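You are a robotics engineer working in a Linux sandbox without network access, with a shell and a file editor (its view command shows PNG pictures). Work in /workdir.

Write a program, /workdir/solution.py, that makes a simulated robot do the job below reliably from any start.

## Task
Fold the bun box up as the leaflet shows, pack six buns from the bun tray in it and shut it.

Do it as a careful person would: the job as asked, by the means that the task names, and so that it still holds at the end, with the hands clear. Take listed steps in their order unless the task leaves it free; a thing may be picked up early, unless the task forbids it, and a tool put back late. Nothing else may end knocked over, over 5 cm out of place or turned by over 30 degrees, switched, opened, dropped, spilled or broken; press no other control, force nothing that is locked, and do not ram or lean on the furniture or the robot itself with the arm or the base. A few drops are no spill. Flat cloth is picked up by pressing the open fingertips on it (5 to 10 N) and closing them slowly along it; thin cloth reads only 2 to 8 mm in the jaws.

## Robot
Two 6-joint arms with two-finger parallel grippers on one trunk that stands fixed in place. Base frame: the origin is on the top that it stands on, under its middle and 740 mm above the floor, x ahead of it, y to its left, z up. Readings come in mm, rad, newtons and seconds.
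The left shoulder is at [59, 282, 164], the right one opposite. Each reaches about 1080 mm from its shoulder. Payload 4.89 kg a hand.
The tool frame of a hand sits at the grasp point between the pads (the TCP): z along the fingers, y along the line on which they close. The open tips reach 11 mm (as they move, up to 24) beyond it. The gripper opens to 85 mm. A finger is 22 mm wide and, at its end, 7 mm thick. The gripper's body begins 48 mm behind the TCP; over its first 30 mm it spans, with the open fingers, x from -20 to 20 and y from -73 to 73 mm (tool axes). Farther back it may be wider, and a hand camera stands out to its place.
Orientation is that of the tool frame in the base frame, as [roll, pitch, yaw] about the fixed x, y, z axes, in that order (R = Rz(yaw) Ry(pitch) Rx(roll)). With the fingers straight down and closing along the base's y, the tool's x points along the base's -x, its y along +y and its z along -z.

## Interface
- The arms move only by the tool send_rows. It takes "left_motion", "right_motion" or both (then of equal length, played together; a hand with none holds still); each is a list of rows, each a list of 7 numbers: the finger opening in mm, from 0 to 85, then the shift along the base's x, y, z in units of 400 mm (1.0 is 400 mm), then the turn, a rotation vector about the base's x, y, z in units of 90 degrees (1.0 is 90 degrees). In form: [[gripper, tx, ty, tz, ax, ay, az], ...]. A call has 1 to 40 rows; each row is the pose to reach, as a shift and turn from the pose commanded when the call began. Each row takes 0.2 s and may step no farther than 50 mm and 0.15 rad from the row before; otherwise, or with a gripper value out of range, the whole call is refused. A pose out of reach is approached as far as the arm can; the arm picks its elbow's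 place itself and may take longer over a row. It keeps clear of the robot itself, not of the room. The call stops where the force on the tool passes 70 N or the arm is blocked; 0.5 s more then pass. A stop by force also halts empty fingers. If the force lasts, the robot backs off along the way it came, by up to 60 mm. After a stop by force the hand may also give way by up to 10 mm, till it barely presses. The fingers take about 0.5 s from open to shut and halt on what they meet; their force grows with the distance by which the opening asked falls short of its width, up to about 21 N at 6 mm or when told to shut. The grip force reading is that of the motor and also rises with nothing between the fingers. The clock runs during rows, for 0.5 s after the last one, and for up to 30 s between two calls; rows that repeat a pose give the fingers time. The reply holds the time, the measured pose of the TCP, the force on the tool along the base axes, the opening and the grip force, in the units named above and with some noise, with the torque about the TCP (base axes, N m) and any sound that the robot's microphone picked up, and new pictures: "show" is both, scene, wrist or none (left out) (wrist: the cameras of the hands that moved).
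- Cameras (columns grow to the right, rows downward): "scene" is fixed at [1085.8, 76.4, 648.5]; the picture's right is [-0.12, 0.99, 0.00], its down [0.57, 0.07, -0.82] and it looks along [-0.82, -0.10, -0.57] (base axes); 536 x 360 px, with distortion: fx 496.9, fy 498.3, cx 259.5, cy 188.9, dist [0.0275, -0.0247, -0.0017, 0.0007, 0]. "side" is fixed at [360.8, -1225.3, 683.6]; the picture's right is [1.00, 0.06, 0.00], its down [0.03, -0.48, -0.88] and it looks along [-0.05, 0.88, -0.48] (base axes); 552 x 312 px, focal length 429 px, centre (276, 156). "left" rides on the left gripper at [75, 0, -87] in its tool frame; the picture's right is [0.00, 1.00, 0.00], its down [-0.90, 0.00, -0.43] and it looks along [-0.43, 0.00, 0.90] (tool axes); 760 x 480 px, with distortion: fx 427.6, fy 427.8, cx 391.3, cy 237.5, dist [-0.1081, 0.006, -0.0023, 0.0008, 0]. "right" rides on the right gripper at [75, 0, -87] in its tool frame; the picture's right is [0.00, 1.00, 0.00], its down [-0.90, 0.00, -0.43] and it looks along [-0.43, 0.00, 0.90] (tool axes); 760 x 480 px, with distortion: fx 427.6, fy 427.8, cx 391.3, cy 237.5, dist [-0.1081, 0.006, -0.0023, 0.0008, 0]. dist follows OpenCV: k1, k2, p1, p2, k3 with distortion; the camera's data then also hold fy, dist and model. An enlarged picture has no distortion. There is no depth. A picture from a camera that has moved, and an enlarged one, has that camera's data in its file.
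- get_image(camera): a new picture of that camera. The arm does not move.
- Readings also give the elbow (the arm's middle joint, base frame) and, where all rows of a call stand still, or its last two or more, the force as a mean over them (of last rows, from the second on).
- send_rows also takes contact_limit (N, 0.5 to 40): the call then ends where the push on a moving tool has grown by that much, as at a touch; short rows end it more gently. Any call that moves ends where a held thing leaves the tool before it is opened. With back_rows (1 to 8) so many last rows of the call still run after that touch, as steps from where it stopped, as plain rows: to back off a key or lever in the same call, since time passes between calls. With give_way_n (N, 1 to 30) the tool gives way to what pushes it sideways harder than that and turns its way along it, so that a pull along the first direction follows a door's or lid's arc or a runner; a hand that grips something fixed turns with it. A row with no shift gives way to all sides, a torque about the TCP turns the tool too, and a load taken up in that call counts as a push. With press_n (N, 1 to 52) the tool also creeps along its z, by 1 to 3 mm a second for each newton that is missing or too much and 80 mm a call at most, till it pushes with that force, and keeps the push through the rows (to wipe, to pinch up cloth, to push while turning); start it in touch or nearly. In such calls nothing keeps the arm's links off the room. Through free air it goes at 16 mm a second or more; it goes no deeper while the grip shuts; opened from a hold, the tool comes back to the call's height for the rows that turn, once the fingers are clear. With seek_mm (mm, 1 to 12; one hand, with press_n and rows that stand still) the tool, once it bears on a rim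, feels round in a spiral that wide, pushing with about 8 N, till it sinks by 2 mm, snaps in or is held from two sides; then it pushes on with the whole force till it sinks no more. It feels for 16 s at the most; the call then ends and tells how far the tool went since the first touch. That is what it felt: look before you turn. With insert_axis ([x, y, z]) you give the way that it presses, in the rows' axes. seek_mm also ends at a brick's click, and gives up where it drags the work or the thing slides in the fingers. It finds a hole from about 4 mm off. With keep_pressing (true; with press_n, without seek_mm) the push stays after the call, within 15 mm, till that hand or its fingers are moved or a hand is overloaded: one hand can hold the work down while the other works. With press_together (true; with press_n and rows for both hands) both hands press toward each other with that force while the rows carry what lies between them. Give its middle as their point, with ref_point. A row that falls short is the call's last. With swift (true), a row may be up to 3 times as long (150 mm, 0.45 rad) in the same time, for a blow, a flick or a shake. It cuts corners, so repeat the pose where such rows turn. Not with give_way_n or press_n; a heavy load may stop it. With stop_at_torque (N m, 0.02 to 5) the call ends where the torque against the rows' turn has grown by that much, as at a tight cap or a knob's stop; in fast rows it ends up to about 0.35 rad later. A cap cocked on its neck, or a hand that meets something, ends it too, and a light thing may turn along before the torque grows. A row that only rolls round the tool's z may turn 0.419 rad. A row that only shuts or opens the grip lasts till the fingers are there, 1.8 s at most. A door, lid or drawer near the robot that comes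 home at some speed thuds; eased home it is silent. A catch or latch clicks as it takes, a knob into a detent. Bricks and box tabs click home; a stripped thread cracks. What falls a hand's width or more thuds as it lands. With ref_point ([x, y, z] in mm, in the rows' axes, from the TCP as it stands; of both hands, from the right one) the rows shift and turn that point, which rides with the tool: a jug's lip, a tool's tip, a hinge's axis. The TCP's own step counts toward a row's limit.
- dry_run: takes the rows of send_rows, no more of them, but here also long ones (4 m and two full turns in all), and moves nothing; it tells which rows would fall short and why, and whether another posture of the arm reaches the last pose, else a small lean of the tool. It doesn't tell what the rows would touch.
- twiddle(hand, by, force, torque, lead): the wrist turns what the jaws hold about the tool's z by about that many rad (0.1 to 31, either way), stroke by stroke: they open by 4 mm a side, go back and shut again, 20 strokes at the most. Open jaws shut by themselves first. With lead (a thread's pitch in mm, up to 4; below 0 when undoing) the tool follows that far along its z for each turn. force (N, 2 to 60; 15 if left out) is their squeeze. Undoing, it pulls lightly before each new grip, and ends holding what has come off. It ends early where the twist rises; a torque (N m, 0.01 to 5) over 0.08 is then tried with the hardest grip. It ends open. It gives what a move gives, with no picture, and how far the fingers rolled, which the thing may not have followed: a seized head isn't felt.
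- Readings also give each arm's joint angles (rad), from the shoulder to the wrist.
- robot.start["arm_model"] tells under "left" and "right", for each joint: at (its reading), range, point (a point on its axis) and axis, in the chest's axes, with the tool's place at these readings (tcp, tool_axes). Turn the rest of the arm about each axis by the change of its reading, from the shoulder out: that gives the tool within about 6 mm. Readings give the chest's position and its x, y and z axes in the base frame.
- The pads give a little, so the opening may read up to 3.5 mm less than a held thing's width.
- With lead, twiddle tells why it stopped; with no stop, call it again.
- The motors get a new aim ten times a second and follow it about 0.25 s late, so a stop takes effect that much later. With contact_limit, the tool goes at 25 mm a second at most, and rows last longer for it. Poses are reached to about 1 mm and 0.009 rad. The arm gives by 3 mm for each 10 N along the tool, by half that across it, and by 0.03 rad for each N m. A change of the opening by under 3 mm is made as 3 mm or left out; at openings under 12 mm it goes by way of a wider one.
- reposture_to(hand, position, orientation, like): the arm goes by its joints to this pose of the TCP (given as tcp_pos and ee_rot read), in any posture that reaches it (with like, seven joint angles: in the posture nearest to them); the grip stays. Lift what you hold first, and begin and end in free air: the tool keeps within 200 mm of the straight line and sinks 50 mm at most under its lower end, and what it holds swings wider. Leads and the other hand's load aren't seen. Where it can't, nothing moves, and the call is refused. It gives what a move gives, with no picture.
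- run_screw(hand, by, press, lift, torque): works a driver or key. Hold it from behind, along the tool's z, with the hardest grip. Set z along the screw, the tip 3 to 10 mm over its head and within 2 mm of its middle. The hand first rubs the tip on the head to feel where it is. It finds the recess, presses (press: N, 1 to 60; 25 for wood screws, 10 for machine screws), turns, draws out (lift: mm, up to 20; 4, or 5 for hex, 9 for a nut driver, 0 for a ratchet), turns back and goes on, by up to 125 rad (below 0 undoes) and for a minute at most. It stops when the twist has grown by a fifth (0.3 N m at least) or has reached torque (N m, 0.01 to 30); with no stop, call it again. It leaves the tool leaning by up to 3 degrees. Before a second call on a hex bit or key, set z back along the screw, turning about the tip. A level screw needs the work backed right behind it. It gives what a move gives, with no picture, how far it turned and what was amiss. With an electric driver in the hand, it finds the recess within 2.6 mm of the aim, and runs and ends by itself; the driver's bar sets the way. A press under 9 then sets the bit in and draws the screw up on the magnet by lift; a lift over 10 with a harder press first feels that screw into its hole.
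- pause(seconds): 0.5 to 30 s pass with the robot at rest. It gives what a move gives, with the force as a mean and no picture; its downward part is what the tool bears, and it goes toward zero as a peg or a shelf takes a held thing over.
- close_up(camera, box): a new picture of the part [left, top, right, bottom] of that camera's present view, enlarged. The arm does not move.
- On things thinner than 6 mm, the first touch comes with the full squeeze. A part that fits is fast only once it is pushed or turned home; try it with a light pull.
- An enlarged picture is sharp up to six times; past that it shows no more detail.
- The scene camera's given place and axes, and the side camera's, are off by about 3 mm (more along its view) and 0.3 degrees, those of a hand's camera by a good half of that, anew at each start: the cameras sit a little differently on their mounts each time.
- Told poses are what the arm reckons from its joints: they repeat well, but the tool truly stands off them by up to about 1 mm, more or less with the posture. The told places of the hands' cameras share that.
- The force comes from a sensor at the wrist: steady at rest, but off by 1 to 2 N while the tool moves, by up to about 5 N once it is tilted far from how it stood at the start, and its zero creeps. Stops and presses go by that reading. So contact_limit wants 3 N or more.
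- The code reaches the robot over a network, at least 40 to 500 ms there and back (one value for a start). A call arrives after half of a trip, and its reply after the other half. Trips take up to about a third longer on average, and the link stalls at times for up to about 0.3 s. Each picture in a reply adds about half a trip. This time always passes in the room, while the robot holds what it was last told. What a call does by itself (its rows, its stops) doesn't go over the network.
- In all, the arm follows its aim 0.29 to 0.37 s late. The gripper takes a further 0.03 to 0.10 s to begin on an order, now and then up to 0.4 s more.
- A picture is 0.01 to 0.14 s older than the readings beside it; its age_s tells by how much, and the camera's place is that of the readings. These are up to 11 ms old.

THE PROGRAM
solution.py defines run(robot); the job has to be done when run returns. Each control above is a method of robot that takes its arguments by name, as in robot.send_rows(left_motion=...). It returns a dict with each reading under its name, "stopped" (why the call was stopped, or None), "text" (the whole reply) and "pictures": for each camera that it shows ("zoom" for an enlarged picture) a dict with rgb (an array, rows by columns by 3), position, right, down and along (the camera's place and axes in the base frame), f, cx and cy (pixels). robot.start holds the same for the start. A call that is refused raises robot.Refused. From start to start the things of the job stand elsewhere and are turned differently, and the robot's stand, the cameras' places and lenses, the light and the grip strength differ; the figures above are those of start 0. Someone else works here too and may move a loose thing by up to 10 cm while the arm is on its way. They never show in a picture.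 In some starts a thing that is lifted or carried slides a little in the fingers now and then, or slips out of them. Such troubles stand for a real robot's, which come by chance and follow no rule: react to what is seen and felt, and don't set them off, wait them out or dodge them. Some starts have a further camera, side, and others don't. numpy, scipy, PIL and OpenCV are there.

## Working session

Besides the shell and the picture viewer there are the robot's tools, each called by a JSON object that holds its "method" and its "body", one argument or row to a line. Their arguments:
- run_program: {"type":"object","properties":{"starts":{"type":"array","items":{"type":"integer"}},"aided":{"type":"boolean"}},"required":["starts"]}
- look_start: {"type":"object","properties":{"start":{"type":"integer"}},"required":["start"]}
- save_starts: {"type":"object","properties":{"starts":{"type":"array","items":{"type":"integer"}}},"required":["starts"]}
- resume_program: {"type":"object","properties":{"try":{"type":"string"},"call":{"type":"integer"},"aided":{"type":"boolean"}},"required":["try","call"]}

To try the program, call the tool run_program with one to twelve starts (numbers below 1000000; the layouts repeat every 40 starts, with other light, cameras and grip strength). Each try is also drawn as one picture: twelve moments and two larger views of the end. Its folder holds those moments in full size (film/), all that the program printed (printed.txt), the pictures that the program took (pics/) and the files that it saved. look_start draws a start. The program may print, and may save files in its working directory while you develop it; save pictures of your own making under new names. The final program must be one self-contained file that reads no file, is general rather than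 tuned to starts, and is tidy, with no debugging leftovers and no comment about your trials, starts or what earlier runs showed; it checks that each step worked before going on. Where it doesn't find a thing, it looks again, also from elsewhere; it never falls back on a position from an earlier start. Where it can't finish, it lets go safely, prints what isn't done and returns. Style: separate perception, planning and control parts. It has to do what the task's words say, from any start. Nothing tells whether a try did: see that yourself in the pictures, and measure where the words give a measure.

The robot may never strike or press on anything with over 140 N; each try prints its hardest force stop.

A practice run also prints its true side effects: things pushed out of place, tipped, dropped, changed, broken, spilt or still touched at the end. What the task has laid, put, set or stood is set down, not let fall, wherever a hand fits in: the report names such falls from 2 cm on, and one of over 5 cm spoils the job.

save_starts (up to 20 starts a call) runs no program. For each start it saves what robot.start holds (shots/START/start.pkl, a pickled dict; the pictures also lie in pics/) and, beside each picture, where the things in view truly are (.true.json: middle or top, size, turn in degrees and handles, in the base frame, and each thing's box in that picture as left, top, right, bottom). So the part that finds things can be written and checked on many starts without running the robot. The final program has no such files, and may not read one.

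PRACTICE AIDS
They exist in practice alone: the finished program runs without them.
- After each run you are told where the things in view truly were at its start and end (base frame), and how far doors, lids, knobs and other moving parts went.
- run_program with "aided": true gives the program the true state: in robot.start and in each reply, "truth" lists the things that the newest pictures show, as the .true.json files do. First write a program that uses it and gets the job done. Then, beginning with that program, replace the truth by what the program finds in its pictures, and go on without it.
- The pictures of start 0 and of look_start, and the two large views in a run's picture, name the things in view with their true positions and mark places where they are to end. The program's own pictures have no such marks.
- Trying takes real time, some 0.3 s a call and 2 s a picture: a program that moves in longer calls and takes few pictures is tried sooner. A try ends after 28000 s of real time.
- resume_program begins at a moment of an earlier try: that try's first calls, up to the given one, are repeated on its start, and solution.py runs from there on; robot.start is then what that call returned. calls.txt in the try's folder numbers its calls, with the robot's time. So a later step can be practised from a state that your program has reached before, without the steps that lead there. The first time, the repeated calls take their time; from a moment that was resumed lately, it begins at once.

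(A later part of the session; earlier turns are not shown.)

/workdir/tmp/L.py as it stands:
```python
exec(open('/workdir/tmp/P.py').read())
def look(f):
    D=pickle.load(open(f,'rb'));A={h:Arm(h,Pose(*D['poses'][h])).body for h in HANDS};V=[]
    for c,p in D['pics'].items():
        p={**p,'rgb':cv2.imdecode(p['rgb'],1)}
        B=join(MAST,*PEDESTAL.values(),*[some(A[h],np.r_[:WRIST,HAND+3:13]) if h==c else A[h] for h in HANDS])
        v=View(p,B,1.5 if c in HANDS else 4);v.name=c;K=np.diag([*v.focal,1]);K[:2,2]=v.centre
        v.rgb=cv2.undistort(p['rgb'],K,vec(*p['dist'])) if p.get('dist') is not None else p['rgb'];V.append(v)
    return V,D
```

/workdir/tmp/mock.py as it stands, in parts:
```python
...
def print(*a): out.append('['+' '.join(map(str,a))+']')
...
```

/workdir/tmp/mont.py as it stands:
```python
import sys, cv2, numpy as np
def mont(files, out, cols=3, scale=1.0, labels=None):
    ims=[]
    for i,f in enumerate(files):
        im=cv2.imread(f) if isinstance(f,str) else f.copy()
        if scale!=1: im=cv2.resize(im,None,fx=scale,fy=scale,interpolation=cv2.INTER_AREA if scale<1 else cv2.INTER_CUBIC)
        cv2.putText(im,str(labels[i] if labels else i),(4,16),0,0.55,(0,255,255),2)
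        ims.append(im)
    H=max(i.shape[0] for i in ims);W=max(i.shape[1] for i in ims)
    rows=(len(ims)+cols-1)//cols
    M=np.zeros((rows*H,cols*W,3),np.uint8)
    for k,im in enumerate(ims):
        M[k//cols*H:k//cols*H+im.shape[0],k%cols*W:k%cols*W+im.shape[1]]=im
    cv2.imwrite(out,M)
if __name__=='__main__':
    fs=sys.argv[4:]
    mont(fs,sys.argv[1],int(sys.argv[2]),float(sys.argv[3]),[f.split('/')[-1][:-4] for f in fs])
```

```bash
cd /workdir; ./lg 065_start361 262 356 | cut -c1-200
```

```text
262 travel r 27 [9.8 -50. 125.1] F [0.7,-0.4,-2.2] g 0.0 34.6 
265 look32 fit [86.1 -162.9 226.5] share 0.89 sd 2.0 0.2s {}
266 lower r 6 [9.6 -49.7 33.4] F [1.0,-0.3,-1.6] g 0.0 34.4 
267 press r 5 [9.5 -50.1 28.2] F [2.1,-6.4,26.8] g 0.0 32.6 
269 lower l 8 [-140.5 74.5 33.] F [-0.2,-0.5,-0.3] O[2,-6,26] g 0.0 34.7 
270 turn_ear l 30 [-63.9 49.2 33.] F [-1.1,-0.1,0.4] O[2,-6,26] g 0.0 34.4 
272 turn_ear l 10 [-69.1 98.9 32.9] F [-1.0,-0.2,-0.7] O[2,-4,28] g 0.0 35.0 
273 lift l 6 [-69.5 98.1 174.8] F [-1.5,0.7,-0.2] O[2,-4,28] g 0.0 34.2 
274 lift r 5 [9.8 -49.9 116.5] F [0.8,0.1,-2.7] g 0.0 34.5 
277 look33 fit [87.7 -161.9 226.8] share 0.92 sd 1.9 0.3s {}
277 look33 fit [87.7 -162. 226.9] share 0.82 sd 1.9 0.2s {}
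277 rather 0.96
277 CARRY left Pinch 0 [84.6 -161.9 226.8] [209.6 -186.9 246.8]
279 travel l 20 [-88.9 27.6 139.8] F [0.5,0.3,-0.1] g 35.9 0.1 
281 travel l 10 [-98.8 0.5 124.7] F [-0.7,0.2,0.4] g 35.9 0.0 
284 look34 fit [87.7 -162.3 227.] share 0.92 sd 2.0 0.2s {}
285 lower l 5 [-99.2 0.4 60.4] F [-0.5,0.3,0.3] g 35.9 0.1 
286 grip l 3 [-99.3 0.4 60.6] F [-0.3,0.0,1.6] g 2.9 37.4 
287 carry l 11 [-158.1 72.3 60.5] F [-1.2,0.4,0.8] g 2.9 37.7 
288 grip l 3 [-158.1 72.3 59.6] F [-1.2,0.2,-0.1] g 35.9 0.0 
289 lift l 4 [-158.1 71.9 125.5] F [-0.3,0.8,0.5] g 35.9 0.1 
292 look35 fit [208.8 -187.5 247.] share 0.90 sd 1.8 0.3s {}
292 PLAN front right cost 195 lean 0 (array([-36.9,31.9,24.9]),24) [209.6 -186.9 246.8]
294 travel l 11 [-36.9 31.9 124.4] F [-1.5,1.2,0.4] g 0.0 34.9 
296 travel r 20 [-15. -195. 175.2] F [-0.3,0.1,-0.5] g 0.0 34.1 
299 look36 fit [207.3 -187.1 247.1] share 0.90 sd 1.8 0.2s {}
300 lower l 6 [-36.8 32.1 34.3] F [-0.9,0.9,0.4] g 0.0 34.4 
301 press l 5 [-36.9 32.6 27.8] F [-10.0,9.8,40.9] g 0.0 32.2 
303 lower r 8 [-14.8 -193.8 28.8] F [-0.6,0.5,0.0] O[-10,9,41] g 0.0 33.7 
304 feel_table r 7 [-15.3 -194.6 23.9] F [-0.9,0.4,0.2] O[-8,7,40] g 0.0 35.1 r7: TOUCH 
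305 bear_on_edge r 11 [-14.7 -184.9 24.3] F [-2.3,1.3,-0.5] O[-7,7,40] g 0.0 34.1 r10: TOUCH 
306 bear_on_edge r 18 [-15.6 -187.3 23.9] F [-1.1,0.4,2.0] O[-6,5,39] g 0.0 34.7 
307 bear_on_edge r 5 [-15.7 -183.5 23.9] F [-6.9,2.6,0.5] O[-5,5,39] g 0.0 34.9 
308 lock_front r 14 [-15.5 -152.5 98.5] F [-0.5,0.5,0.2] O[-5,4,38] g 0.0 34.0 
309 lock_front r 22 [-15.6 -29.4 86.1] F [-0.4,0.7,0.1] O[-5,4,39] g 0.0 34.1 
310 lock_front r 6 [-14.9 -52.5 83.4] F [-0.7,0.4,-0.6] O[-5,4,39] g 46.4 0.1 
311 lock_front r 21 [-15.2 -56.5 29.] F [-0.6,0.5,0.1] O[-4,4,38] g 37.6 0.0 
312 snap_in r 7 [-15.6 -65.3 28.6] F [-0.2,0.3,0.5] O[-4,3,38] g 0.0 30.2 
313 snap_in r 3 [-15.1 -68.6 29.6] F [-0.4,0.6,-0.2] O[-4,3,39] g 0.0 30.8 
314 grip r 3 [-15.1 -68.6 29.7] F [-0.4,0.5,-0.1] O[-4,3,38] g 24.9 0.0 
315 lift r 4 [-15.6 -69.2 94.7] F [-0.4,0.6,-0.3] O[-4,3,38] g 24.9 0.0 
316 lower r 4 [-14.8 -68.9 83.] F [-0.8,0.2,-0.3] O[-4,3,38] g 0.0 34.8 
317 press r 5 [-15.3 -68.5 53.3] F [-0.6,0.3,0.1] O[-4,3,38] g 0.0 34.6 
318 press r 5 [-14.8 -68.6 26.7] F [-2.5,-1.6,12.7] O[-4,3,38] g 0.0 32.5 
318 Trying again: the front wall did not lock.
319 lift l 5 [-37.3 32.2 114.3] F [-1.3,1.3,0.3] O[-2,-2,13] g 0.0 34.5 
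320 lift r 5 [-15. -68.8 126.2] F [-0.6,0.7,0.1] g 0.0 34.4 
323 look37 fit [201.1 -185.4 247.3] share 0.71 sd 2.3 0.2s {}
323 PLANNED 8 True cost 1663 30s
323 PLAN front right cost 66 lean 0 (array([0. ,44.8,24.9]),24) [201.1 -185.4 247.3]
325 travel l 10 [0.1 44.6 125.6] F [-1.1,1.0,0.5] g 0.0 34.9 
327 travel r 10 [-0.3 -194.2 175.2] F [-0.4,0.2,-1.1] g 0.0 34.0 
330 look38 fit [209.4 -189.3 246.9] share 0.75 sd 1.9 0.2s {}
331 lower l 6 [0.2 44.8 34.4] F [-1.6,0.8,0.3] g 0.0 34.7 
332 press l 5 [0.5 45.4 27.9] F [-8.3,10.5,40.7] g 0.0 33.2 
334 lower r 8 [0.1 -194.8 29.4] F [-0.5,1.2,-0.2] O[-6,8,40] g 0.0 34.0 
335 feel_table r 7 [-0. -194.7 24.] F [-0.4,0.3,0.0] O[-6,8,39] g 0.0 34.1 r7: TOUCH 
336 bear_on_edge r 11 [0.4 -190.6 24.2] F [-1.1,0.8,0.1] O[-6,8,39] g 0.0 34.4 r5: TOUCH 
337 bear_on_edge r 18 [-0.7 -193.6 24.1] F [-0.6,0.9,1.2] O[-4,7,40] g 0.0 34.4 
338 bear_on_edge r 5 [-0.3 -188.7 24.3] F [-4.3,1.2,0.3] O[-4,7,39] g 0.0 34.1 
339 bear_on_edge r 3 [-0.1 -188.4 24.1] F [-1.1,0.4,0.1] O[-4,6,39] g 0.0 35.0 r3: TOUCH 
340 bear_on_edge r 18 [-0.1 -191.4 24.] F [-0.8,-0.3,0.3] O[-3,5,38] g 0.0 34.4 
341 bear_on_edge r 5 [-0.3 -187.2 24.5] F [-8.5,3.6,1.4] O[-2,5,38] g 0.0 34.4 
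342 lock_front r 14 [0.2 -155.4 97.9] F [-0.8,0.7,-0.4] O[-3,4,38] g 0.0 35.1 
343 lock_front r 22 [0.4 -33.2 86.5] F [-0.9,0.5,0.6] O[-2,4,38] g 0.0 34.8 
344 lock_front r 6 [0.1 -56.1 83.7] F [0.3,-0.3,-0.5] O[-3,4,38] g 46.4 0.1 
345 lock_front r 21 [0.2 -59.6 28.8] F [-0.3,0.5,0.0] O[-2,4,38] g 37.2 0.0 
346 snap_in r 7 [-0.3 -68.8 28.4] F [0.5,0.4,0.2] O[-2,3,38] g 0.0 32.1 
347 snap_in r 3 [0.2 -72.5 29.4] F [0.0,0.1,-0.7] O[-2,4,38] g 0.0 32.8 
348 grip r 3 [0.2 -72.4 29.6] F [0.8,0.0,-0.1] O[-2,4,38] g 24.9 0.0 
349 lift r 4 [0.1 -72.6 95.] F [-0.9,0.2,-0.8] O[-2,3,38] g 24.9 0.0 
350 lower r 4 [0.1 -72.6 83.1] F [-0.2,0.5,-0.1] O[-2,3,38] g 0.0 34.1 
351 press r 5 [-0.3 -72.4 53.] F [-0.3,0.6,0.7] O[-2,4,38] g 0.0 34.0 
352 press r 5 [-0.2 -72.5 27.3] F [-1.9,-1.0,7.9] O[-2,3,38] g 0.0 34.0 
353 press r 5 [-0.3 -72.6 26.8] F [-4.1,-3.9,21.4] O[-2,3,38] g 0.0 32.7 
353 Trying again: the front wall did not lock.
354 lift l 5 [0.3 44.6 115.1] F [-1.3,0.2,0.7] O[-4,-3,21] g 0.0 34.4 
355 lift r 5 [-0.5 -72.7 124.2] F [-0.4,0.2,-0.9] g 0.0 34.2 
```

View /workdir/runs/065_start361/film.png

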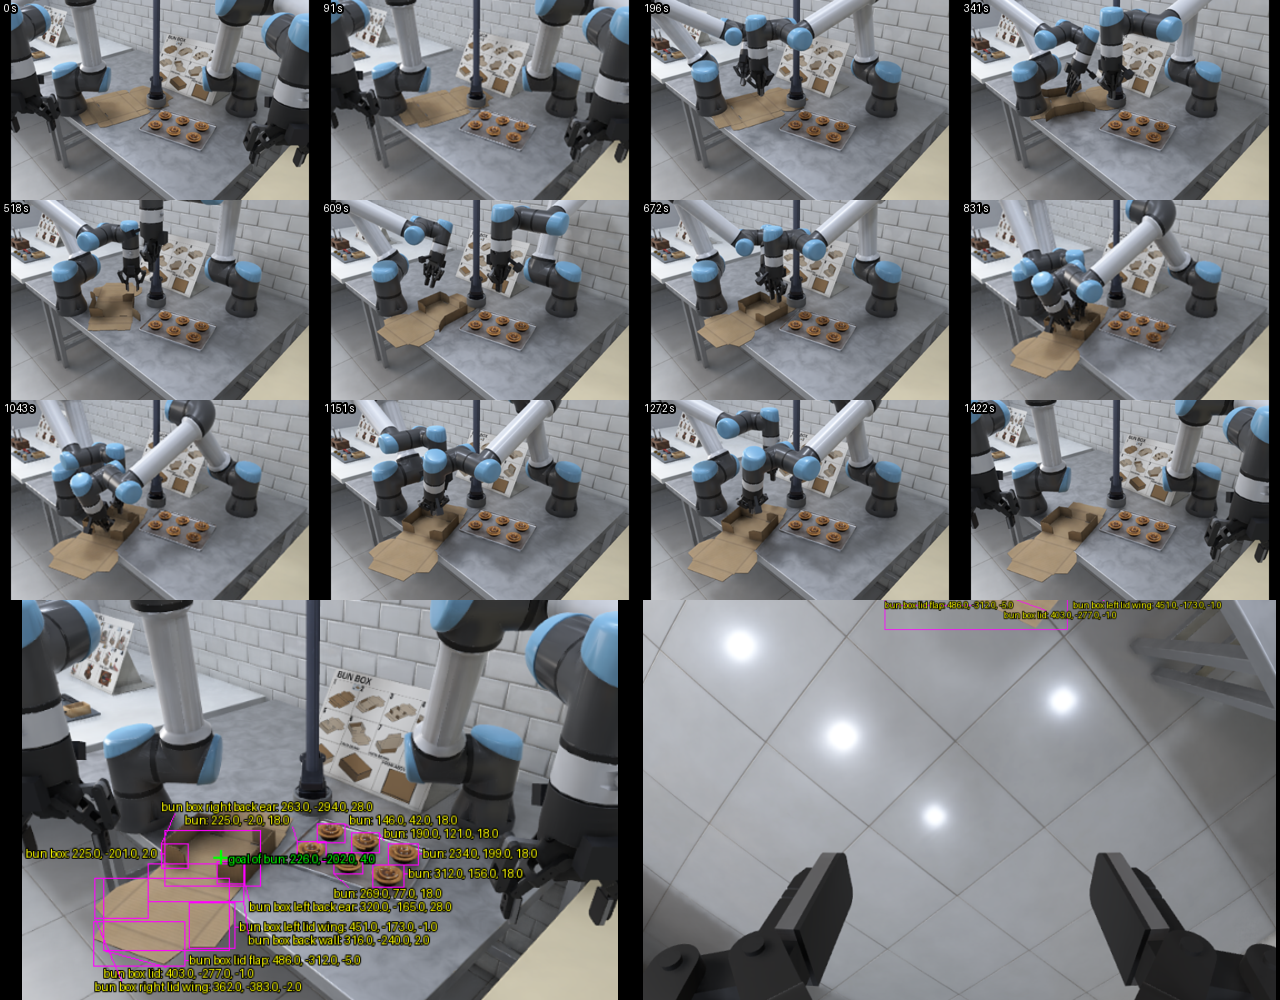

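```bash
cd /workdir; cat tmp/sl.py; python3 tmp/sl.py tmp/a.png 0.8 065_start361@35:ls 065_start361@36:rl 065_start361@37:rl; ./lg 065_start361 356 521 'lock_front|bear|fit|PLAN' | cut -c1-150 | head -70
```

```text
import sys
exec(open('/workdir/tmp/L.py').read())
sys.path.insert(0,'/workdir/tmp')
from mont import mont
# usage: sl.py out.png scale file:cam ...
ims=[];labs=[]
for a in sys.argv[3:]:
    f,c=a.split(':');r,n=f.split('@')
    V,D=look(f'/workdir/runs/{r}/look{int(n):03d}.pkl')
    for v in V:
        if v.name[0] in c: ims.append(v.rgb[...,::-1].copy());labs.append(f'{r[4:]}@{n} {v.name}')
mont(ims,sys.argv[1],2,float(sys.argv[2]),labs)
358 look39 fit [212.1 -191. 247.2] share 0.70 sd 2.0 0.3s {}
358 PLANNED 8 True cost 2194 171s
358 PLAN front right cost 81 lean 0 (array([-36.9,31.9,24.9]),24) [212.1 -191. 247.2]
365 look40 fit [212.7 -190.8 247.2] share 0.72 sd 1.9 0.2s {}
370 feel_table r 8 [-15.2 -194.1 24.2] F [-0.3,0.8,0.5] O[-10,6,40] g 0.0 34.0 r8: TOUCH 
371 bear_on_edge r 10 [-15. -191. 24.3] F [-0.8,1.2,-0.5] O[-8,6,39] g 0.0 34.1 r5: TOUCH 
372 bear_on_edge r 18 [-15. -194.6 24.] F [-0.6,0.6,0.8] O[-7,5,39] g 0.0 34.6 
373 bear_on_edge r 5 [-15.2 -189. 24.4] F [-4.8,2.4,0.2] O[-6,5,39] g 0.0 34.5 
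374 bear_on_edge r 3 [-15.1 -188.7 24.8] F [-1.6,0.6,-0.2] O[-6,5,38] g 0.0 34.7 r3: TOUCH 
375 bear_on_edge r 18 [-15.2 -191.2 24.] F [-0.3,-0.1,2.4] O[-5,4,38] g 0.0 34.2 
376 bear_on_edge r 5 [-15.4 -187.8 23.9] F [-7.3,3.9,2.7] O[-4,4,38] g 0.0 34.3 
377 lock_front r 14 [-14.9 -155.2 97.4] F [-1.2,0.7,-0.6] O[-4,4,38] g 0.0 34.3 
378 lock_front r 22 [-15.3 -33.3 85.4] F [-0.5,0.9,0.1] O[-4,3,37] g 0.0 34.8 
379 lock_front r 6 [-15.1 -56.2 83.] F [-0.1,0.3,0.1] O[-4,4,38] g 46.4 0.1 
380 lock_front r 21 [-14.9 -59.6 28.4] F [-1.0,-0.3,1.6] O[-4,3,38] g 37.2 0.0 
381 snap_in r 7 [-15.5 -68.7 27.8] F [-0.2,0.0,-0.2] O[-6,4,40] g 0.0 32.4 
382 snap_in r 3 [-15.3 -73.2 29.1] F [0.2,0.0,-0.4] O[-5,4,40] g 0.0 33.1 
383 grip r 3 [-15.5 -73. 29.5] F [0.8,0.8,0.9] O[-6,4,40] g 24.9 0.2 
384 lift r 4 [-15.2 -73.2 94.4] F [-0.3,0.7,-0.8] O[-6,4,40] g 24.9 0.1 
386 press r 5 [-15.3 -72.6 53.2] F [-0.1,0.7,0.6] O[-5,3,40] g 0.0 34.5 
387 press r 5 [-15.3 -72.6 26.9] F [-3.5,-2.3,14.1] O[-5,3,40] g 0.0 32.6 
392 look41 fit [206.5 -189.4 247.4] share 0.71 sd 2.1 0.1s {}
392 PLANNED 7 True cost 2003 42s
392 PLAN front right cost 99 lean 0 (array([0. ,44.8,24.9]),24) [206.5 -189.4 247.4]
399 look42 fit [215.4 -193. 247.2] share 0.77 sd 1.9 0.2s {}
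404 feel_table r 7 [0.2 -194.6 24.] F [-0.5,0.4,1.0] O[-7,9,39] g 0.0 34.1 r7: TOUCH 
405 bear_on_edge r 11 [0. -191. 24.4] F [-0.8,0.6,-0.2] O[-7,9,39] g 0.0 34.5 r5: TOUCH 
406 bear_on_edge r 18 [0. -194.1 23.9] F [-0.5,0.0,0.3] O[-5,7,38] g 0.0 34.6 
407 bear_on_edge r 5 [-0.3 -189. 24.] F [-2.6,1.7,0.2] O[-5,7,39] g 0.0 34.4 
408 bear_on_edge r 3 [-0.3 -188.9 24.] F [-1.5,1.3,0.1] O[-5,6,38] g 0.0 34.1 r3: TOUCH 
409 bear_on_edge r 18 [0. -192. 24.] F [-0.4,0.6,0.1] O[-6,5,38] g 0.0 34.4 
410 bear_on_edge r 5 [-0.5 -187.8 23.7] F [-8.5,4.1,2.1] O[-5,5,38] g 0.0 34.6 
411 lock_front r 14 [-0. -156.3 97.6] F [-0.6,0.8,-0.6] O[-5,4,38] g 0.0 34.6 
412 lock_front r 22 [0. -33.9 85.7] F [-0.4,0.6,0.3] O[-5,4,38] g 0.0 34.7 
413 lock_front r 6 [-0.2 -56.5 83.2] F [-0.1,-0.3,0.0] O[-4,4,38] g 46.4 0.0 
414 lock_front r 21 [0. -60.5 28.6] F [-0.3,-0.2,0.6] O[-4,4,38] g 37.2 0.0 
415 snap_in r 7 [-0.4 -69.3 28.6] F [-0.4,0.5,-0.2] O[-4,4,38] g 0.0 33.0 
416 snap_in r 3 [-0.1 -72.6 29.8] F [-0.5,0.0,-0.6] O[-4,4,37] g 0.0 33.5 
417 grip r 3 [-0.1 -72.6 29.9] F [-0.3,0.3,0.3] O[-4,4,37] g 24.9 0.0 
418 lift r 4 [0.5 -73.7 94.8] F [-0.2,0.3,-0.6] O[-4,4,40] g 24.9 0.1 
420 press r 5 [-0.8 -71.9 53.3] F [-0.6,0.3,0.3] O[-4,3,40] g 0.0 34.5 
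421 press r 5 [-0.8 -72.8 27.2] F [-2.4,-1.7,9.9] O[-4,3,40] g 0.0 34.6 
422 press r 5 [-0.8 -72.8 26.9] F [-4.8,-4.0,19.8] O[-4,3,40] g 0.0 32.9 
427 look43 fit [217.6 -195.7 247.2] share 0.72 sd 2.0 0.2s {}
427 PLANNED 6 False cost 1026 212s
427 PLAN front right cost 115 lean 0 (array([-36.9,31.9,24.9]),24) [217.6 -195.7 247.2]
434 look44 fit [218.3 -195.4 247.2] share 0.72 sd 1.9 0.1s {}
439 feel_table r 7 [-14.8 -194.1 23.9] F [0.0,0.8,0.7] O[-8,6,39] g 0.0 34.8 r7: TOUCH 
440 bear_on_edge r 10 [-14.7 -191.4 24.3] F [-0.9,0.8,0.2] O[-8,6,39] g 0.0 35.0 r5: TOUCH 
441 bear_on_edge r 18 [-15.4 -194.3 24.1] F [-0.6,0.1,0.3] O[-6,5,38] g 0.0 34.8 
442 bear_on_edge r 5 [-15.3 -189.7 24.3] F [-4.3,1.2,0.9] O[-6,4,38] g 0.0 35.0 
443 bear_on_edge r 3 [-15.3 -189.7 24.1] F [-1.5,0.4,0.3] O[-6,4,38] g 0.0 34.1 r3: TOUCH 
444 bear_on_edge r 18 [-14.8 -192.6 23.9] F [-0.8,-0.2,3.6] O[-5,4,38] g 0.0 34.4 
445 bear_on_edge r 5 [-15.5 -188.8 24.1] F [-9.8,3.1,3.0] O[-5,3,38] g 0.0 34.7 
446 lock_front r 14 [-15.2 -156.7 97.3] F [-0.6,0.6,-0.5] O[-5,3,38] g 0.0 34.7 
447 lock_front r 22 [-15.1 -33.9 85.7] F [-1.0,0.7,0.0] O[-5,3,38] g 0.0 34.8 
448 lock_front r 6 [-15.3 -57.2 83.2] F [-0.3,0.0,0.0] O[-4,3,38] g 46.4 0.2 
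449 lock_front r 21 [-15.1 -61.2 28.3] F [-0.9,-0.1,2.1] O[-4,3,38] g 37.2 0.5 
450 snap_in r 7 [-15.5 -70. 28.4] F [-0.1,0.3,-0.1] O[-4,3,38] g 0.0 33.6 
451 snap_in r 3 [-15. -73.3 29.4] F [-0.6,0.7,-0.1] O[-4,3,37] g 0.0 32.8 
452 grip r 3 [-15.2 -73.2 29.7] F [0.3,0.8,0.2] O[-4,2,38] g 24.9 0.0 
453 lift r 4 [-14.6 -73.8 94.9] F [-0.6,0.6,-0.3] O[-5,3,40] g 24.9 0.1 
455 press r 5 [-15.8 -73.7 52.6] F [-0.3,0.2,0.2] O[-5,3,40] g 0.0 34.5 
456 press r 5 [-15. -73.6 26.9] F [-3.6,-2.5,15.6] O[-5,3,40] g 0.0 34.2 
461 look45 fit [211.3 -193.6 247.3] share 0.66 sd 2.1 0.2s {}
461 PLANNED 8 True cost 1444 20s
461 PLAN front right cost 132 lean 0 (array([0. ,44.8,24.9]),24) [211.3 -193.6 247.3]
468 look46 fit [219.8 -197.2 247.1] share 0.76 sd 2.0 0.2s {}
473 feel_table r 7 [0.2 -194.5 23.9] F [-0.8,0.9,0.2] O[-8,9,42] g 0.0 34.3 r7: TOUCH 
474 bear_on_edge r 11 [-0.2 -190.9 24.4] F [-0.8,0.7,0.6] O[-8,8,41] g 0.0 34.5 r5: TOUCH 
```

View /workdir/tmp/a.png

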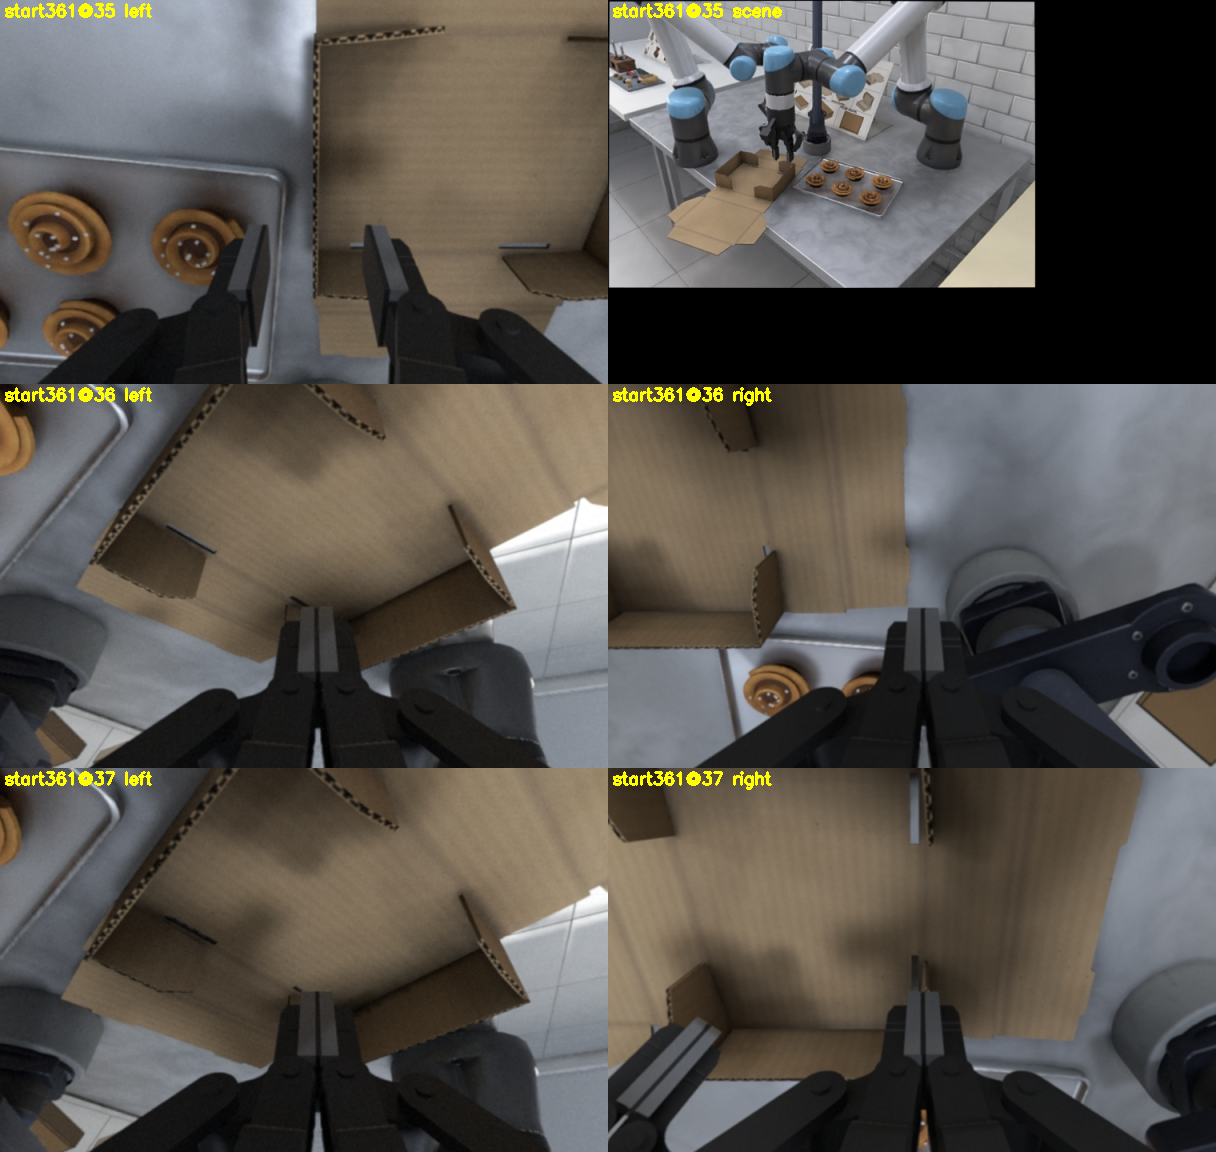

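```bash
cd /workdir; python3 - <<'E'
import glob,re
for d in sorted(glob.glob('runs/06[345]_start*')):
    try: L=open(d+'/log.txt').read().split('\n')
    except: continue
    for i,l in enumerate(L):
        if 'PLAN front' in l:
            blk=[]
            for m in L[i+1:i+40]:
                if 'snap_in' in m: break
                blk.append(m)
            def g(m):
                x=re.search(r'\[\s*(-?[\d.]+)\s+(-?[\d.]+)\s+(-?[\d.]+)\s*\] F \[(.*?)\] O \[(.*?)\]',m)
                if not x: return None
                F=[float(v) for v in x[4].split(',')];O=[float(v) for v in x[5].split(',')]
                return float(x[2]),round((F[0]**2+F[1]**2)**.5,1),F[2],round(O[2])
            b=[g(m) for m in blk if 'bear_on_edge' in m.split()[1].split('/')[-1]];k=[g(m) for m in blk if m.split()[1].endswith('lock_front')]
            print(d[5:],re.search(r'cost.*',l)[0][:70].replace('array','').replace('  ',' '),'| touch',b and b[0][0],'last',b and b[-1],'| 45°',k and k[0][1:3],len(b))
E
```

```text
063_start280 cost 19 lean 0 (([ 6.9, 41.9, 24.9]), 24) [ 237.9 -183.3  82.7] | touch -190.6 last (-190.5, 8.6, 0.3, 42) | 45° (0.9, -0.4) 2
063_start280 cost 19 lean 0 (([ 6.9, 41.9, 24.9]), 24) [ 242.4 -184.1  82.3] | touch -186.5 last (-186.0, 8.4, 0.8, 42) | 45° (3.5, 0.6) 2
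063_start283 cost 174 lean 0 (([10. , 45. , 22.4]), 36) [161.5 -80.9 41.9] | touch -185.3 last (-184.6, 6.3, 2.5, 42) | 45° (2.1, -1.1) 3
063_start285 cost 150 lean 0 (([ 6.9, 41.9, 24.9]), 24) [ 219.3 -180.9  80.6] | touch -185.8 last (-185.1, 8.3, -0.6, 39) | 45° (4.1, -0.3) 2
063_start290 cost 179 lean 0 (([-6.9, 41.9, 24.9]), 24) [ 166.8 -101.5  52.7] | touch -184.6 last (-183.3, 8.9, -0.5, 38) | 45° (3.2, -2.8) 3
063_start291 cost 172 lean 0 (([10. , 45. , 22.4]), 36) [ -94.4 -176.1 -45.5] | touch -186.7 last (-185.8, 7.8, 1.9, 40) | 45° (2.4, -2.4) 3
063_start293 cost 183 lean 0 (([ 0. , 44.8, 24.9]), 24) [ 230.2 -185.6  41.6] | touch -184.7 last (-184.2, 8.4, 1.1, 40) | 45° (2.4, 0.6) 2
063_start295 cost 207 lean 0 (([10. , 45. , 22.4]), 36) [ 216.5 -196.5  71.9] | touch -185.1 last (-184.5, 9.3, 0.2, 40) | 45° (4.5, 1.0) 2
063_start299 cost 48 lean 0 (([ 6.9, 41.9, 24.9]), 24) [ 384. -135.5 111.6] | touch -191.1 last (-190.7, 7.7, -0.1, 38) | 45° (0.5, -0.3) 2
063_start299 cost 57 lean 0 (([ 6.9, 41.9, 24.9]), 24) [ 388.5 -133.7 111.3] | touch -192.1 last (-191.9, 7.3, -0.1, 40) | 45° (0.3, -0.8) 2
063_start299 cost 80 lean 0 (([ 6.9, 41.9, 24.9]), 24) [ 386.3 -133.3 111.3] | touch -190.4 last (-189.7, 7.9, -0.4, 41) | 45° (0.2, -0.6) 2
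063_start299 cost 87 lean 0 (([ 6.9, 31.9, 24.9]), 24) [ 389.9 -132.1 111.2] | touch -191.9 last (-186.6, 7.2, 3.4, 39) | 45° (4.1, 1.6) 4
063_start300 cost 210 lean 0 (([-10. , 45. , 22.4]), 36) [ -65.9 -215.1 246 | touch -186.1 last (-184.8, 7.1, 0.2, 41) | 45° (2.5, -0.7) 3
063_start303 cost 19 lean 0 (([ 6.9, 41.9, 24.9]), 24) [271.9 -5.4 54.9] | touch -186.0 last (-185.6, 7.5, 0.1, 39) | 45° (1.2, -1.7) 3
063_start308 cost 183 lean 0 (([ 0. , 44.8, 24.9]), 24) [ 190.4 -129.5  36.9] | touch -186.9 last (-186.0, 8.3, 2.7, 41) | 45° (2.1, -0.6) 3
063_start317 cost 214 lean 0 (([36.9, 31.9, 24.9]), 24) [185.7 189.8 351.8] | touch -186.0 last (-184.8, 7.1, 0.7, 39) | 45° (1.2, -2.0) 3
064_start328 cost 19 lean 0 (([-6.9, 41.9, 24.9]), 24) [ 425.4 -180.  115.2] | touch -195.9 last (-186.9, 5.9, 0.4, 39) | 45° (3.5, 0.0) 4
064_start332 cost 19 lean 0 (([ 6.9, 41.9, 24.9]), 24) [ 382.7 -129.6 123. ] | touch -187.5 last (-187.2, 6.6, 1.2, 41) | 45° (2.1, -1.0) 3
064_start345 cost 19 lean 0 (([-6.9, 41.9, 24.9]), 24) [230.3 -2.6 366.6] | touch -185.3 last (-184.5, 8.6, 1.5, 39) | 45° (1.1, -1.5) 3
064_start346 cost 234 lean 0 (([36.9, 31.9, 24.9]), 24) [ 82.4 -161.7 134.1] | touch -187.4 last (-186.6, 7.9, 0.5, 39) | 45° (1.6, -1.4) 3
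064_start347 cost 19 lean 0 (([-6.9, 41.9, 24.9]), 24) [306.8 -60.4 69.1] | touch -195.1 last (-185.3, 7.2, -0.3, 41) | 45° (4.0, 0.5) 4
064_start351 cost 203 lean 0 (([36.9, 31.9, 24.9]), 24) [ 176.2 -143.2  43.7] | touch -184.8 last (-183.7, 7.9, 1.4, 39) | 45° (1.9, -0.7) 3
064_start352 cost 51 lean 0 (([36.9, 31.9, 24.9]), 24) [ 259. -182.6  97.2] | touch -194.8 last (-183.9, 8.5, -1.3, 39) | 45° (4.7, -1.9) 4
064_start353 cost 175 lean 0 (([10. , 35. , 22.4]), 36) [ -96.6 -191.1 -44.5] | touch -186.7 last (-185.8, 8.6, -0.9, 38) | 45° (2.3, -2.0) 3
064_start354 cost 161 lean 0 (([10. , 45. , 22.4]), 36) [ -97.8 -182.7 -45. ] | touch -187.1 last (-186.4, 7.2, 2.4, 40) | 45° (1.1, -1.5) 3
064_start358 cost 19 lean 0 (([-6.9, 41.9, 24.9]), 24) [257.2 -41.4 62.9] | touch -184.7 last (-183.9, 7.0, -0.5, 41) | 45° (1.4, -1.3) 3
064_start359 cost 19 lean 0 (([ 6.9, 41.9, 24.9]), 24) [254.5 -87.1 75.1] | touch -195.2 last (-187.4, 6.5, 0.8, 40) | 45° (3.2, 0.8) 4
065_start361 cost 195 lean 0 (([-36.9, 31.9, 24.9]), 24) [ 209.6 -186.9 246 | touch -184.9 last (-183.5, 7.4, 0.5, 39) | 45° (0.7, 0.2) 3
065_start361 cost 66 lean 0 (([ 0. , 44.8, 24.9]), 24) [ 201.1 -185.4 247.3] | touch -190.6 last (-187.2, 9.2, 1.4, 38) | 45° (1.1, -0.4) 6
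065_start361 cost 81 lean 0 (([-36.9, 31.9, 24.9]), 24) [ 212.1 -191.  247. | touch -191.0 last (-187.8, 8.3, 2.7, 38) | 45° (1.4, -0.6) 6
065_start361 cost 99 lean 0 (([ 0. , 44.8, 24.9]), 24) [ 206.5 -189.4 247.4] | touch -191.0 last (-187.8, 9.4, 2.1, 38) | 45° (1.0, -0.6) 6
065_start361 cost 115 lean 0 (([-36.9, 31.9, 24.9]), 24) [ 217.6 -195.7 247 | touch -191.4 last (-188.8, 10.3, 3.0, 38) | 45° (0.8, -0.5) 6
065_start361 cost 132 lean 0 (([ 0. , 44.8, 24.9]), 24) [ 211.3 -193.6 247.3] | touch -190.9 last (-189.0, 7.2, 3.3, 40) | 45° (0.7, 0.1) 3
065_start361 cost 148 lean 0 (([-36.9, 31.9, 24.9]), 24) [ 221.4 -199.4 247 | touch -190.7 last (-187.7, 7.6, 3.8, 39) | 45° (1.1, -0.3) 6
065_start362 cost 96 lean 0 (([-6.9, 41.9, 24.9]), 24) [ 447.7 -159.4  97.3] | touch -195.2 last (-184.9, 7.9, 0.5, 39) | 45° (3.1, 0.1) 4
065_start366 cost 45 lean 0 (([ 0. , 44.8, 24.9]), 24) [386.3 -69.  96.3] | touch -195.6 last (-186.2, 9.9, -0.6, 40) | 45° (4.2, 0.4) 4
065_start377 cost 19 lean 0 (([-6.9, 41.9, 24.9]), 24) [327.9 -51.8 103.4] | touch -195.2 last (-185.8, 8.4, 0.2, 40) | 45° (4.1, 0.7) 4
065_start378 cost 19 lean 0 (([ 6.9, 41.9, 24.9]), 24) [ 334. -122.3 123.2] | touch -187.5 last (-186.7, 5.8, 1.9, 39) | 45° (1.6, -0.8) 3
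065_start382 cost 19 lean 0 (([ 6.9, 41.9, 24.9]), 24) [386.8 110. 115.6] | touch -184.3 last (-183.7, 7.8, 0.2, 39) | 45° (1.6, -1.4) 3
065_start384 cost 77 lean 0 (([10. , 45. , 22.4]), 36) [ -92.4 -191.5 -37.6] | touch -187.8 last (-186.9, 8.6, 1.0, 41) | 45° (2.6, -0.8) 3
065_start387 cost 19 lean 0 (([-6.9, 41.9, 24.9]), 24) [283.3 -59.8 49.1] | touch -195.4 last (-185.0, 7.1, 0.1, 38) | 45° (5.0, 0.0) 4
065_start389 cost 19 lean 0 (([ 6.9, 41.9, 24.9]), 24) [ 347.1 -101.7 123.7] | touch -185.3 last (-184.6, 7.6, 1.7, 40) | 45° (1.1, -0.1) 3
065_start394 cost 167 lean 0 (([10. , 45. , 22.4]), 36) [ -99.3 -180.  -44.9] | touch -186.2 last (-185.4, 10.0, 3.1, 39) | 45° (3.0, -0.5) 3
065_start395 cost 65 lean 0 (([-6.9, 41.9, 24.9]), 24) [357.3 -97. 119.1] | touch -195.7 last (-185.9, 7.7, 0.2, 41) | 45° (3.1, 0.4) 4
065_start396 cost 19 lean 0 (([ 6.9, 41.9, 24.9]), 24) [313.4 -35.5 97.4] | touch -195.5 last (-185.9, 8.4, -1.5, 40) | 45° (4.2, 0.2) 4
```

```bash
cd /workdir; ./lg 065_start394 441 640 | grep -v -E 'fit \[' | cut -c1-190
```

```text
441 PLAN bun right cost 190 lean 0 None [-199.3 -180. 115.1]
443 travel l 10 [125.5 -705.4 330.1] F [0.2,-1.0,0.6] g 36.4 0.1 
445 travel r 18 [-1.6 -485.8 125.5] F [-0.6,-1.5,0.3] g 70.3 0.0 
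446 BUNS 3 of 0 [([299.0,-53.0],[]),([243.0,15.0],[]),([369.0,3.0],[])]
447 lower r 5 [-7.8 -482.9 57.4] F [-0.6,-1.4,0.8] g 70.3 0.1 
448 ease_down r 12 [-8.3 -482.3 34.3] F [-0.3,-1.2,0.9] g 70.3 0.1 
449 grip r 3 [-8.3 -482.3 34.8] F [-0.3,-1.3,1.3] g 47.2 1.8 r3: the held thing left the tool 
450 grip r 1 [-8.2 -482.4 34.3] F [-0.6,-0.7,2.6] g 47.2 2.0 
451 lift r 4 [-7.9 -482.4 99.8] F [-0.9,-1.2,-0.3] g 47.2 1.5 
453 travel r 29 [-58.3 32.2 104.4] F [-0.1,-1.4,0.3] g 47.2 1.3 
457 lower r 5 [-58. 31.6 50.1] F [-0.4,-1.0,0.4] g 47.2 1.3 
458 ease_down r 13 [-58.2 32.7 33.1] F [0.0,-1.1,1.4] g 47.2 1.2 
459 grip r 3 [-58.2 32.6 33.] F [-0.3,-0.9,1.1] g 57.0 0.0 
460 lift r 5 [-58.2 32.8 129.4] F [-0.6,-0.9,0.5] g 57.0 0.1 
460 PLAN bun right cost 190 lean 0 None [-199.3 -180. 115.1]
462 travel r 22 [-91.1 -506.9 125.1] F [-0.7,-1.0,0.8] g 70.0 0.1 
463 BUNS 2 of 0 [([299.0,-53.0],[]),([313.0,73.0],[])]
464 lower r 5 [-96. -505.2 57.6] F [-0.4,-1.0,1.0] g 70.0 0.1 
465 ease_down r 12 [-95.2 -504.7 34.6] F [-0.4,-1.3,0.7] g 70.0 0.1 
466 grip r 3 [-95.2 -504.7 35.1] F [-0.5,-0.7,2.4] g 47.6 1.7 
467 lift r 4 [-95. -504.4 100.1] F [-0.2,-0.9,0.0] g 47.6 1.2 
469 travel r 22 [57.8 32. 104.7] F [-0.2,-1.4,0.4] g 47.6 1.6 
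473 lower r 5 [58.4 32. 49.9] F [-0.2,-1.0,0.5] g 47.6 1.6 
474 ease_down r 13 [58.1 32.1 34.] F [-0.5,-1.1,2.3] g 47.6 1.5 
475 grip r 3 [58. 32.2 32.9] F [-0.9,-0.6,1.0] g 57.7 0.1 
476 lift r 5 [57.8 31.7 129.2] F [-0.6,-1.0,0.0] g 57.7 0.1 
476 PLAN bun right cost 190 lean 0 None [-199.3 -180. 115.1]
478 travel r 26 [16. -573.2 125.] F [-0.2,-1.9,0.1] g 70.3 0.1 
479 BUNS 2 of 0 [([313.0,75.0],[]),([437.0,59.0],[])]
480 lower r 5 [14.8 -570.9 58.4] F [-0.5,-1.4,0.8] g 70.3 0.0 
481 ease_down r 13 [14.7 -570.6 33.5] F [0.1,-1.2,0.9] g 70.3 0.1 
482 grip r 3 [14.7 -570.6 34.1] F [0.1,-0.9,1.6] g 47.6 2.0 r3: the held thing left the tool 
483 grip r 1 [14.8 -570.5 34.2] F [-0.4,-1.2,0.7] g 47.6 2.4 
484 lift r 4 [14.7 -570.4 100.2] F [-0.3,-1.1,-0.1] g 47.6 1.8 
486 travel r 24 [-0.2 31.6 104.2] F [0.2,-1.5,0.3] g 47.6 1.3 
490 lower r 5 [0.2 32.2 49.1] F [-0.4,-1.0,0.8] g 47.6 2.1 
491 ease_down r 13 [0.2 31.8 34.2] F [-0.1,-1.2,0.7] g 47.6 1.1 
492 grip r 3 [0.1 31.9 34.2] F [0.1,-1.2,1.0] g 57.0 0.0 
493 lift r 5 [-0.3 31.7 130.3] F [0.1,-0.9,-0.1] g 57.0 0.1 
493 PLAN bun right cost 190 lean 0 None [-199.3 -180. 115.1]
495 travel r 25 [-72.3 -593. 125.] F [-0.3,-1.9,0.3] g 70.0 0.0 
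496 BUNS 2 of 0 [([383.0,127.0],[]),([369.0,5.0],[])]
497 lower r 5 [-73.5 -591.6 58.2] F [-0.3,-1.1,1.2] g 70.0 0.2 
498 ease_down r 13 [-73.7 -591.9 43.2] F [-0.2,-1.0,0.4] g 70.3 0.1 r11: TOUCH 
498 Trying again: a finger came down on something.
499 grip r 3 [-73.7 -591.8 43.4] F [0.0,-0.8,0.5] g 82.2 0.1 
500 lift r 5 [-73.9 -591.5 130.4] F [0.1,-1.4,-0.1] g 82.2 0.0 
505 travel r 26 [-25.8 37.3 239.8] F [0.0,-1.2,0.7] g 85.0 0.1 
510 travel r 3 [-25.8 36.3 239.9] F [-0.1,-1.2,0.5] g 85.0 0.1 
513 BUNS 3 of 0 [([-251.0,-141.0],[]),([-225.0,-191.0],[]),([-203.0,-243.0],[])]
515 travel l 8 [17.7 -578.2 239.7] F [0.7,-0.5,1.3] g 85.0 0.1 
518 BUNS 3 of 0 [([441.0,63.0],[]),([383.0,67.0],[]),([387.0,131.0],[])]
518 PLANNED 2 True cost 382 4s
518 PLAN bun right cost 20 lean 0 None [-197.7 -179.3 115.]
520 travel l 10 [190.6 -778.2 330.6] F [0.2,-1.2,0.9] g 85.0 0.0 
522 travel r 25 [-22.3 -630.4 125.1] F [-0.2,-1.7,0.1] g 70.3 0.0 
523 BUNS 3 of 0 [([381.0,65.0],[]),([383.0,129.0],[]),([439.0,61.0],[])]
524 lower r 5 [-22.1 -627.8 57.4] F [-0.1,-1.2,0.9] g 70.3 0.0 
525 ease_down r 12 [-22.5 -627.7 34.6] F [-0.2,-1.1,1.2] g 70.3 0.0 
526 grip r 3 [-22.5 -627.7 35.] F [-0.4,-1.5,2.6] g 47.9 1.8 
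527 lift r 4 [-23. -627.5 100.9] F [-0.1,-0.8,0.0] g 47.9 1.6 
529 travel r 23 [-56.5 -61.1 104.1] F [0.2,-1.4,0.3] g 47.9 1.6 
531 travel r 11 [-57.6 -23.2 104.4] F [0.0,-1.2,-0.1] g 47.9 1.1 
535 lower r 5 [-58. -22.7 49.7] F [-0.1,-1.0,0.5] g 47.9 1.1 
536 ease_down r 13 [-58.3 -22.9 33.9] F [-0.3,-0.9,1.7] g 47.9 1.9 
537 grip r 3 [-58.3 -22.9 33.9] F [-0.2,-1.2,1.1] g 57.7 0.2 
538 lift r 5 [-58.6 -23.4 129.4] F [-0.3,-1.5,-0.3] g 57.7 0.2 
538 PLAN bun right cost 20 lean 0 None [-197.7 -179.3 115.]
540 travel r 25 [33.8 -662.5 124.5] F [-0.8,-1.6,0.4] g 70.7 0.0 
541 BUNS 1 of 0 [([385.0,129.0],[])]
542 lower r 5 [34. -660.4 59.] F [-0.2,-1.1,1.2] g 70.7 0.1 
543 ease_down r 13 [33.2 -659.8 33.6] F [-0.4,-1.2,0.4] g 70.7 0.0 
544 grip r 3 [32.7 -659.2 33.4] F [0.0,-1.0,0.3] g 47.9 1.2 r3: the held thing left the tool 
545 grip r 1 [33.2 -660.1 34.2] F [-0.1,-1.2,0.0] g 47.9 0.2 
547 lift r 4 [33.1 -659.7 99.5] F [-0.1,-1.1,-0.4] g 47.9 1.0 
549 travel r 25 [58. -23.1 105.3] F [0.1,-1.6,-0.1] g 47.9 1.2 
553 lower r 5 [57.8 -23.5 48.8] F [-0.4,-0.8,0.4] g 47.9 0.7 
554 ease_down r 12 [58.2 -23.5 34.3] F [0.0,-1.2,0.8] g 47.9 0.9 
555 grip r 3 [58.1 -23.4 34.3] F [-0.2,-1.1,0.9] g 56.7 0.3 
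556 lift r 5 [58. -23.2 130.3] F [-0.2,-1.3,0.1] g 56.7 0.1 
556 PLAN bun right cost 20 lean 0 None [-197.7 -179.3 115.]
558 travel r 26 [-49.7 -682.3 124.7] F [-0.6,-1.9,0.6] g 70.0 0.1 
559 BUNS 1 of 0 [([441.0,59.0],[])]
560 lower r 5 [-53.4 -681. 58.2] F [0.2,-1.6,1.3] g 70.0 0.1 
561 ease_down r 13 [-53.5 -681.2 34.] F [0.1,-1.3,0.8] g 70.0 0.1 
562 grip r 3 [-53.5 -681.4 34.6] F [0.0,-1.2,2.3] g 47.6 1.8 
563 lift r 4 [-53.3 -681. 99.6] F [0.0,-1.2,-0.6] g 47.6 1.5 
565 travel r 25 [-184.5 -418.2 99.6] F [0.1,-1.2,0.4] g 46.9 0.1 r8: the held thing left the tool 
573 Trying again: the right hand: r8: the held thing left the tool; the commanded pose is now the measured one.
574 grip r 3 [-184.5 -418.2 99.7] F [0.1,-0.9,0.2] g 58.8 0.1 
575 lift r 3 [-184.6 -418.1 129.7] F [-0.2,-1.3,-0.4] g 58.8 0.0 
580 travel r 15 [-37.5 -26.1 240.1] F [0.7,-1.0,0.1] g 84.7 0.0 
585 travel r 3 [-36. -25.7 240.] F [-0.2,-1.3,0.5] g 84.7 0.1 
588 BUNS 5 of 0 [([-203.0,-117.0],[]),([-155.0,-223.0],[]),([-251.0,-139.0],[]),([-223.0,-191.0],[]),([-203.0,-243.0],[])]
590 travel l 10 [17.4 -578.3 240.3] F [0.4,-0.1,0.1] g 85.0 0.1 
593 BUNS 0 of 0 []
595 travel l 10 [209. -736.9 239.8] F [-0.1,-1.4,0.6] g 85.0 0.0 
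598 BUNS 0 of 0 []
600 travel r 10 [-54.7 -272.4 239.6] F [-0.4,-0.9,0.3] g 84.7 0.1 
603 BUNS 0 of 0 []
605 travel r 11 [-76.1 -51. 240.1] F [-0.1,-0.8,0.4] g 84.7 0.1 
608 BUNS 5 of 0 [([-201.0,-117.0],[]),([-155.0,-221.0],[]),([-249.0,-139.0],[]),([-223.0,-191.0],[]),([-201.0,-243.0],[])]
608 Trying again: no bun is within reach.
609 grip r 3 [-76.1 -51. 240.1] F [0.4,-1.1,0.6] g 84.7 0.0 
610 grip l 3 [208.9 -736.9 239.8] F [0.0,-1.4,0.6] g 85.0 0.1 
615 travel r 4 [-37.3 -25.3 240.] F [0.3,-0.9,0.0] g 84.7 0.0 
618 BUNS 5 of 0 [([-203.0,-117.0],[]),([-155.0,-221.0],[]),([-203.0,-243.0],[]),([-223.0,-191.0],[]),([-249.0,-139.0],[])]
620 travel l 10 [16.6 -578.9 240.] F [0.8,0.2,0.7] g 85.0 0.1 
623 BUNS 0 of 0 []
625 travel l 10 [229. -695.4 239.5] F [0.5,-1.3,0.4] g 85.0 0.2 
628 BUNS 0 of 0 []
630 travel r 10 [-54.3 -272.1 240.5] F [-0.7,-0.9,0.0] g 84.7 0.0 
633 BUNS 0 of 0 []
635 travel r 10 [-120.6 -55.5 239.9] F [0.4,-0.6,0.1] g 84.7 0.1 
638 BUNS 5 of 0 [([-201.0,-119.0],[]),([-155.0,-223.0],[]),([-223.0,-191.0],[]),([-201.0,-243.0],[]),([-249.0,-141.0],[])]
638 Trying again: no bun is within reach.
639 grip r 3 [-120.5 -55.6 239.9] F [0.2,-0.7,0.4] g 84.7 0.1 
640 grip l 3 [228.9 -695.5 239.5] F [0.5,-1.2,0.3] g 85.0 0.0 
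```

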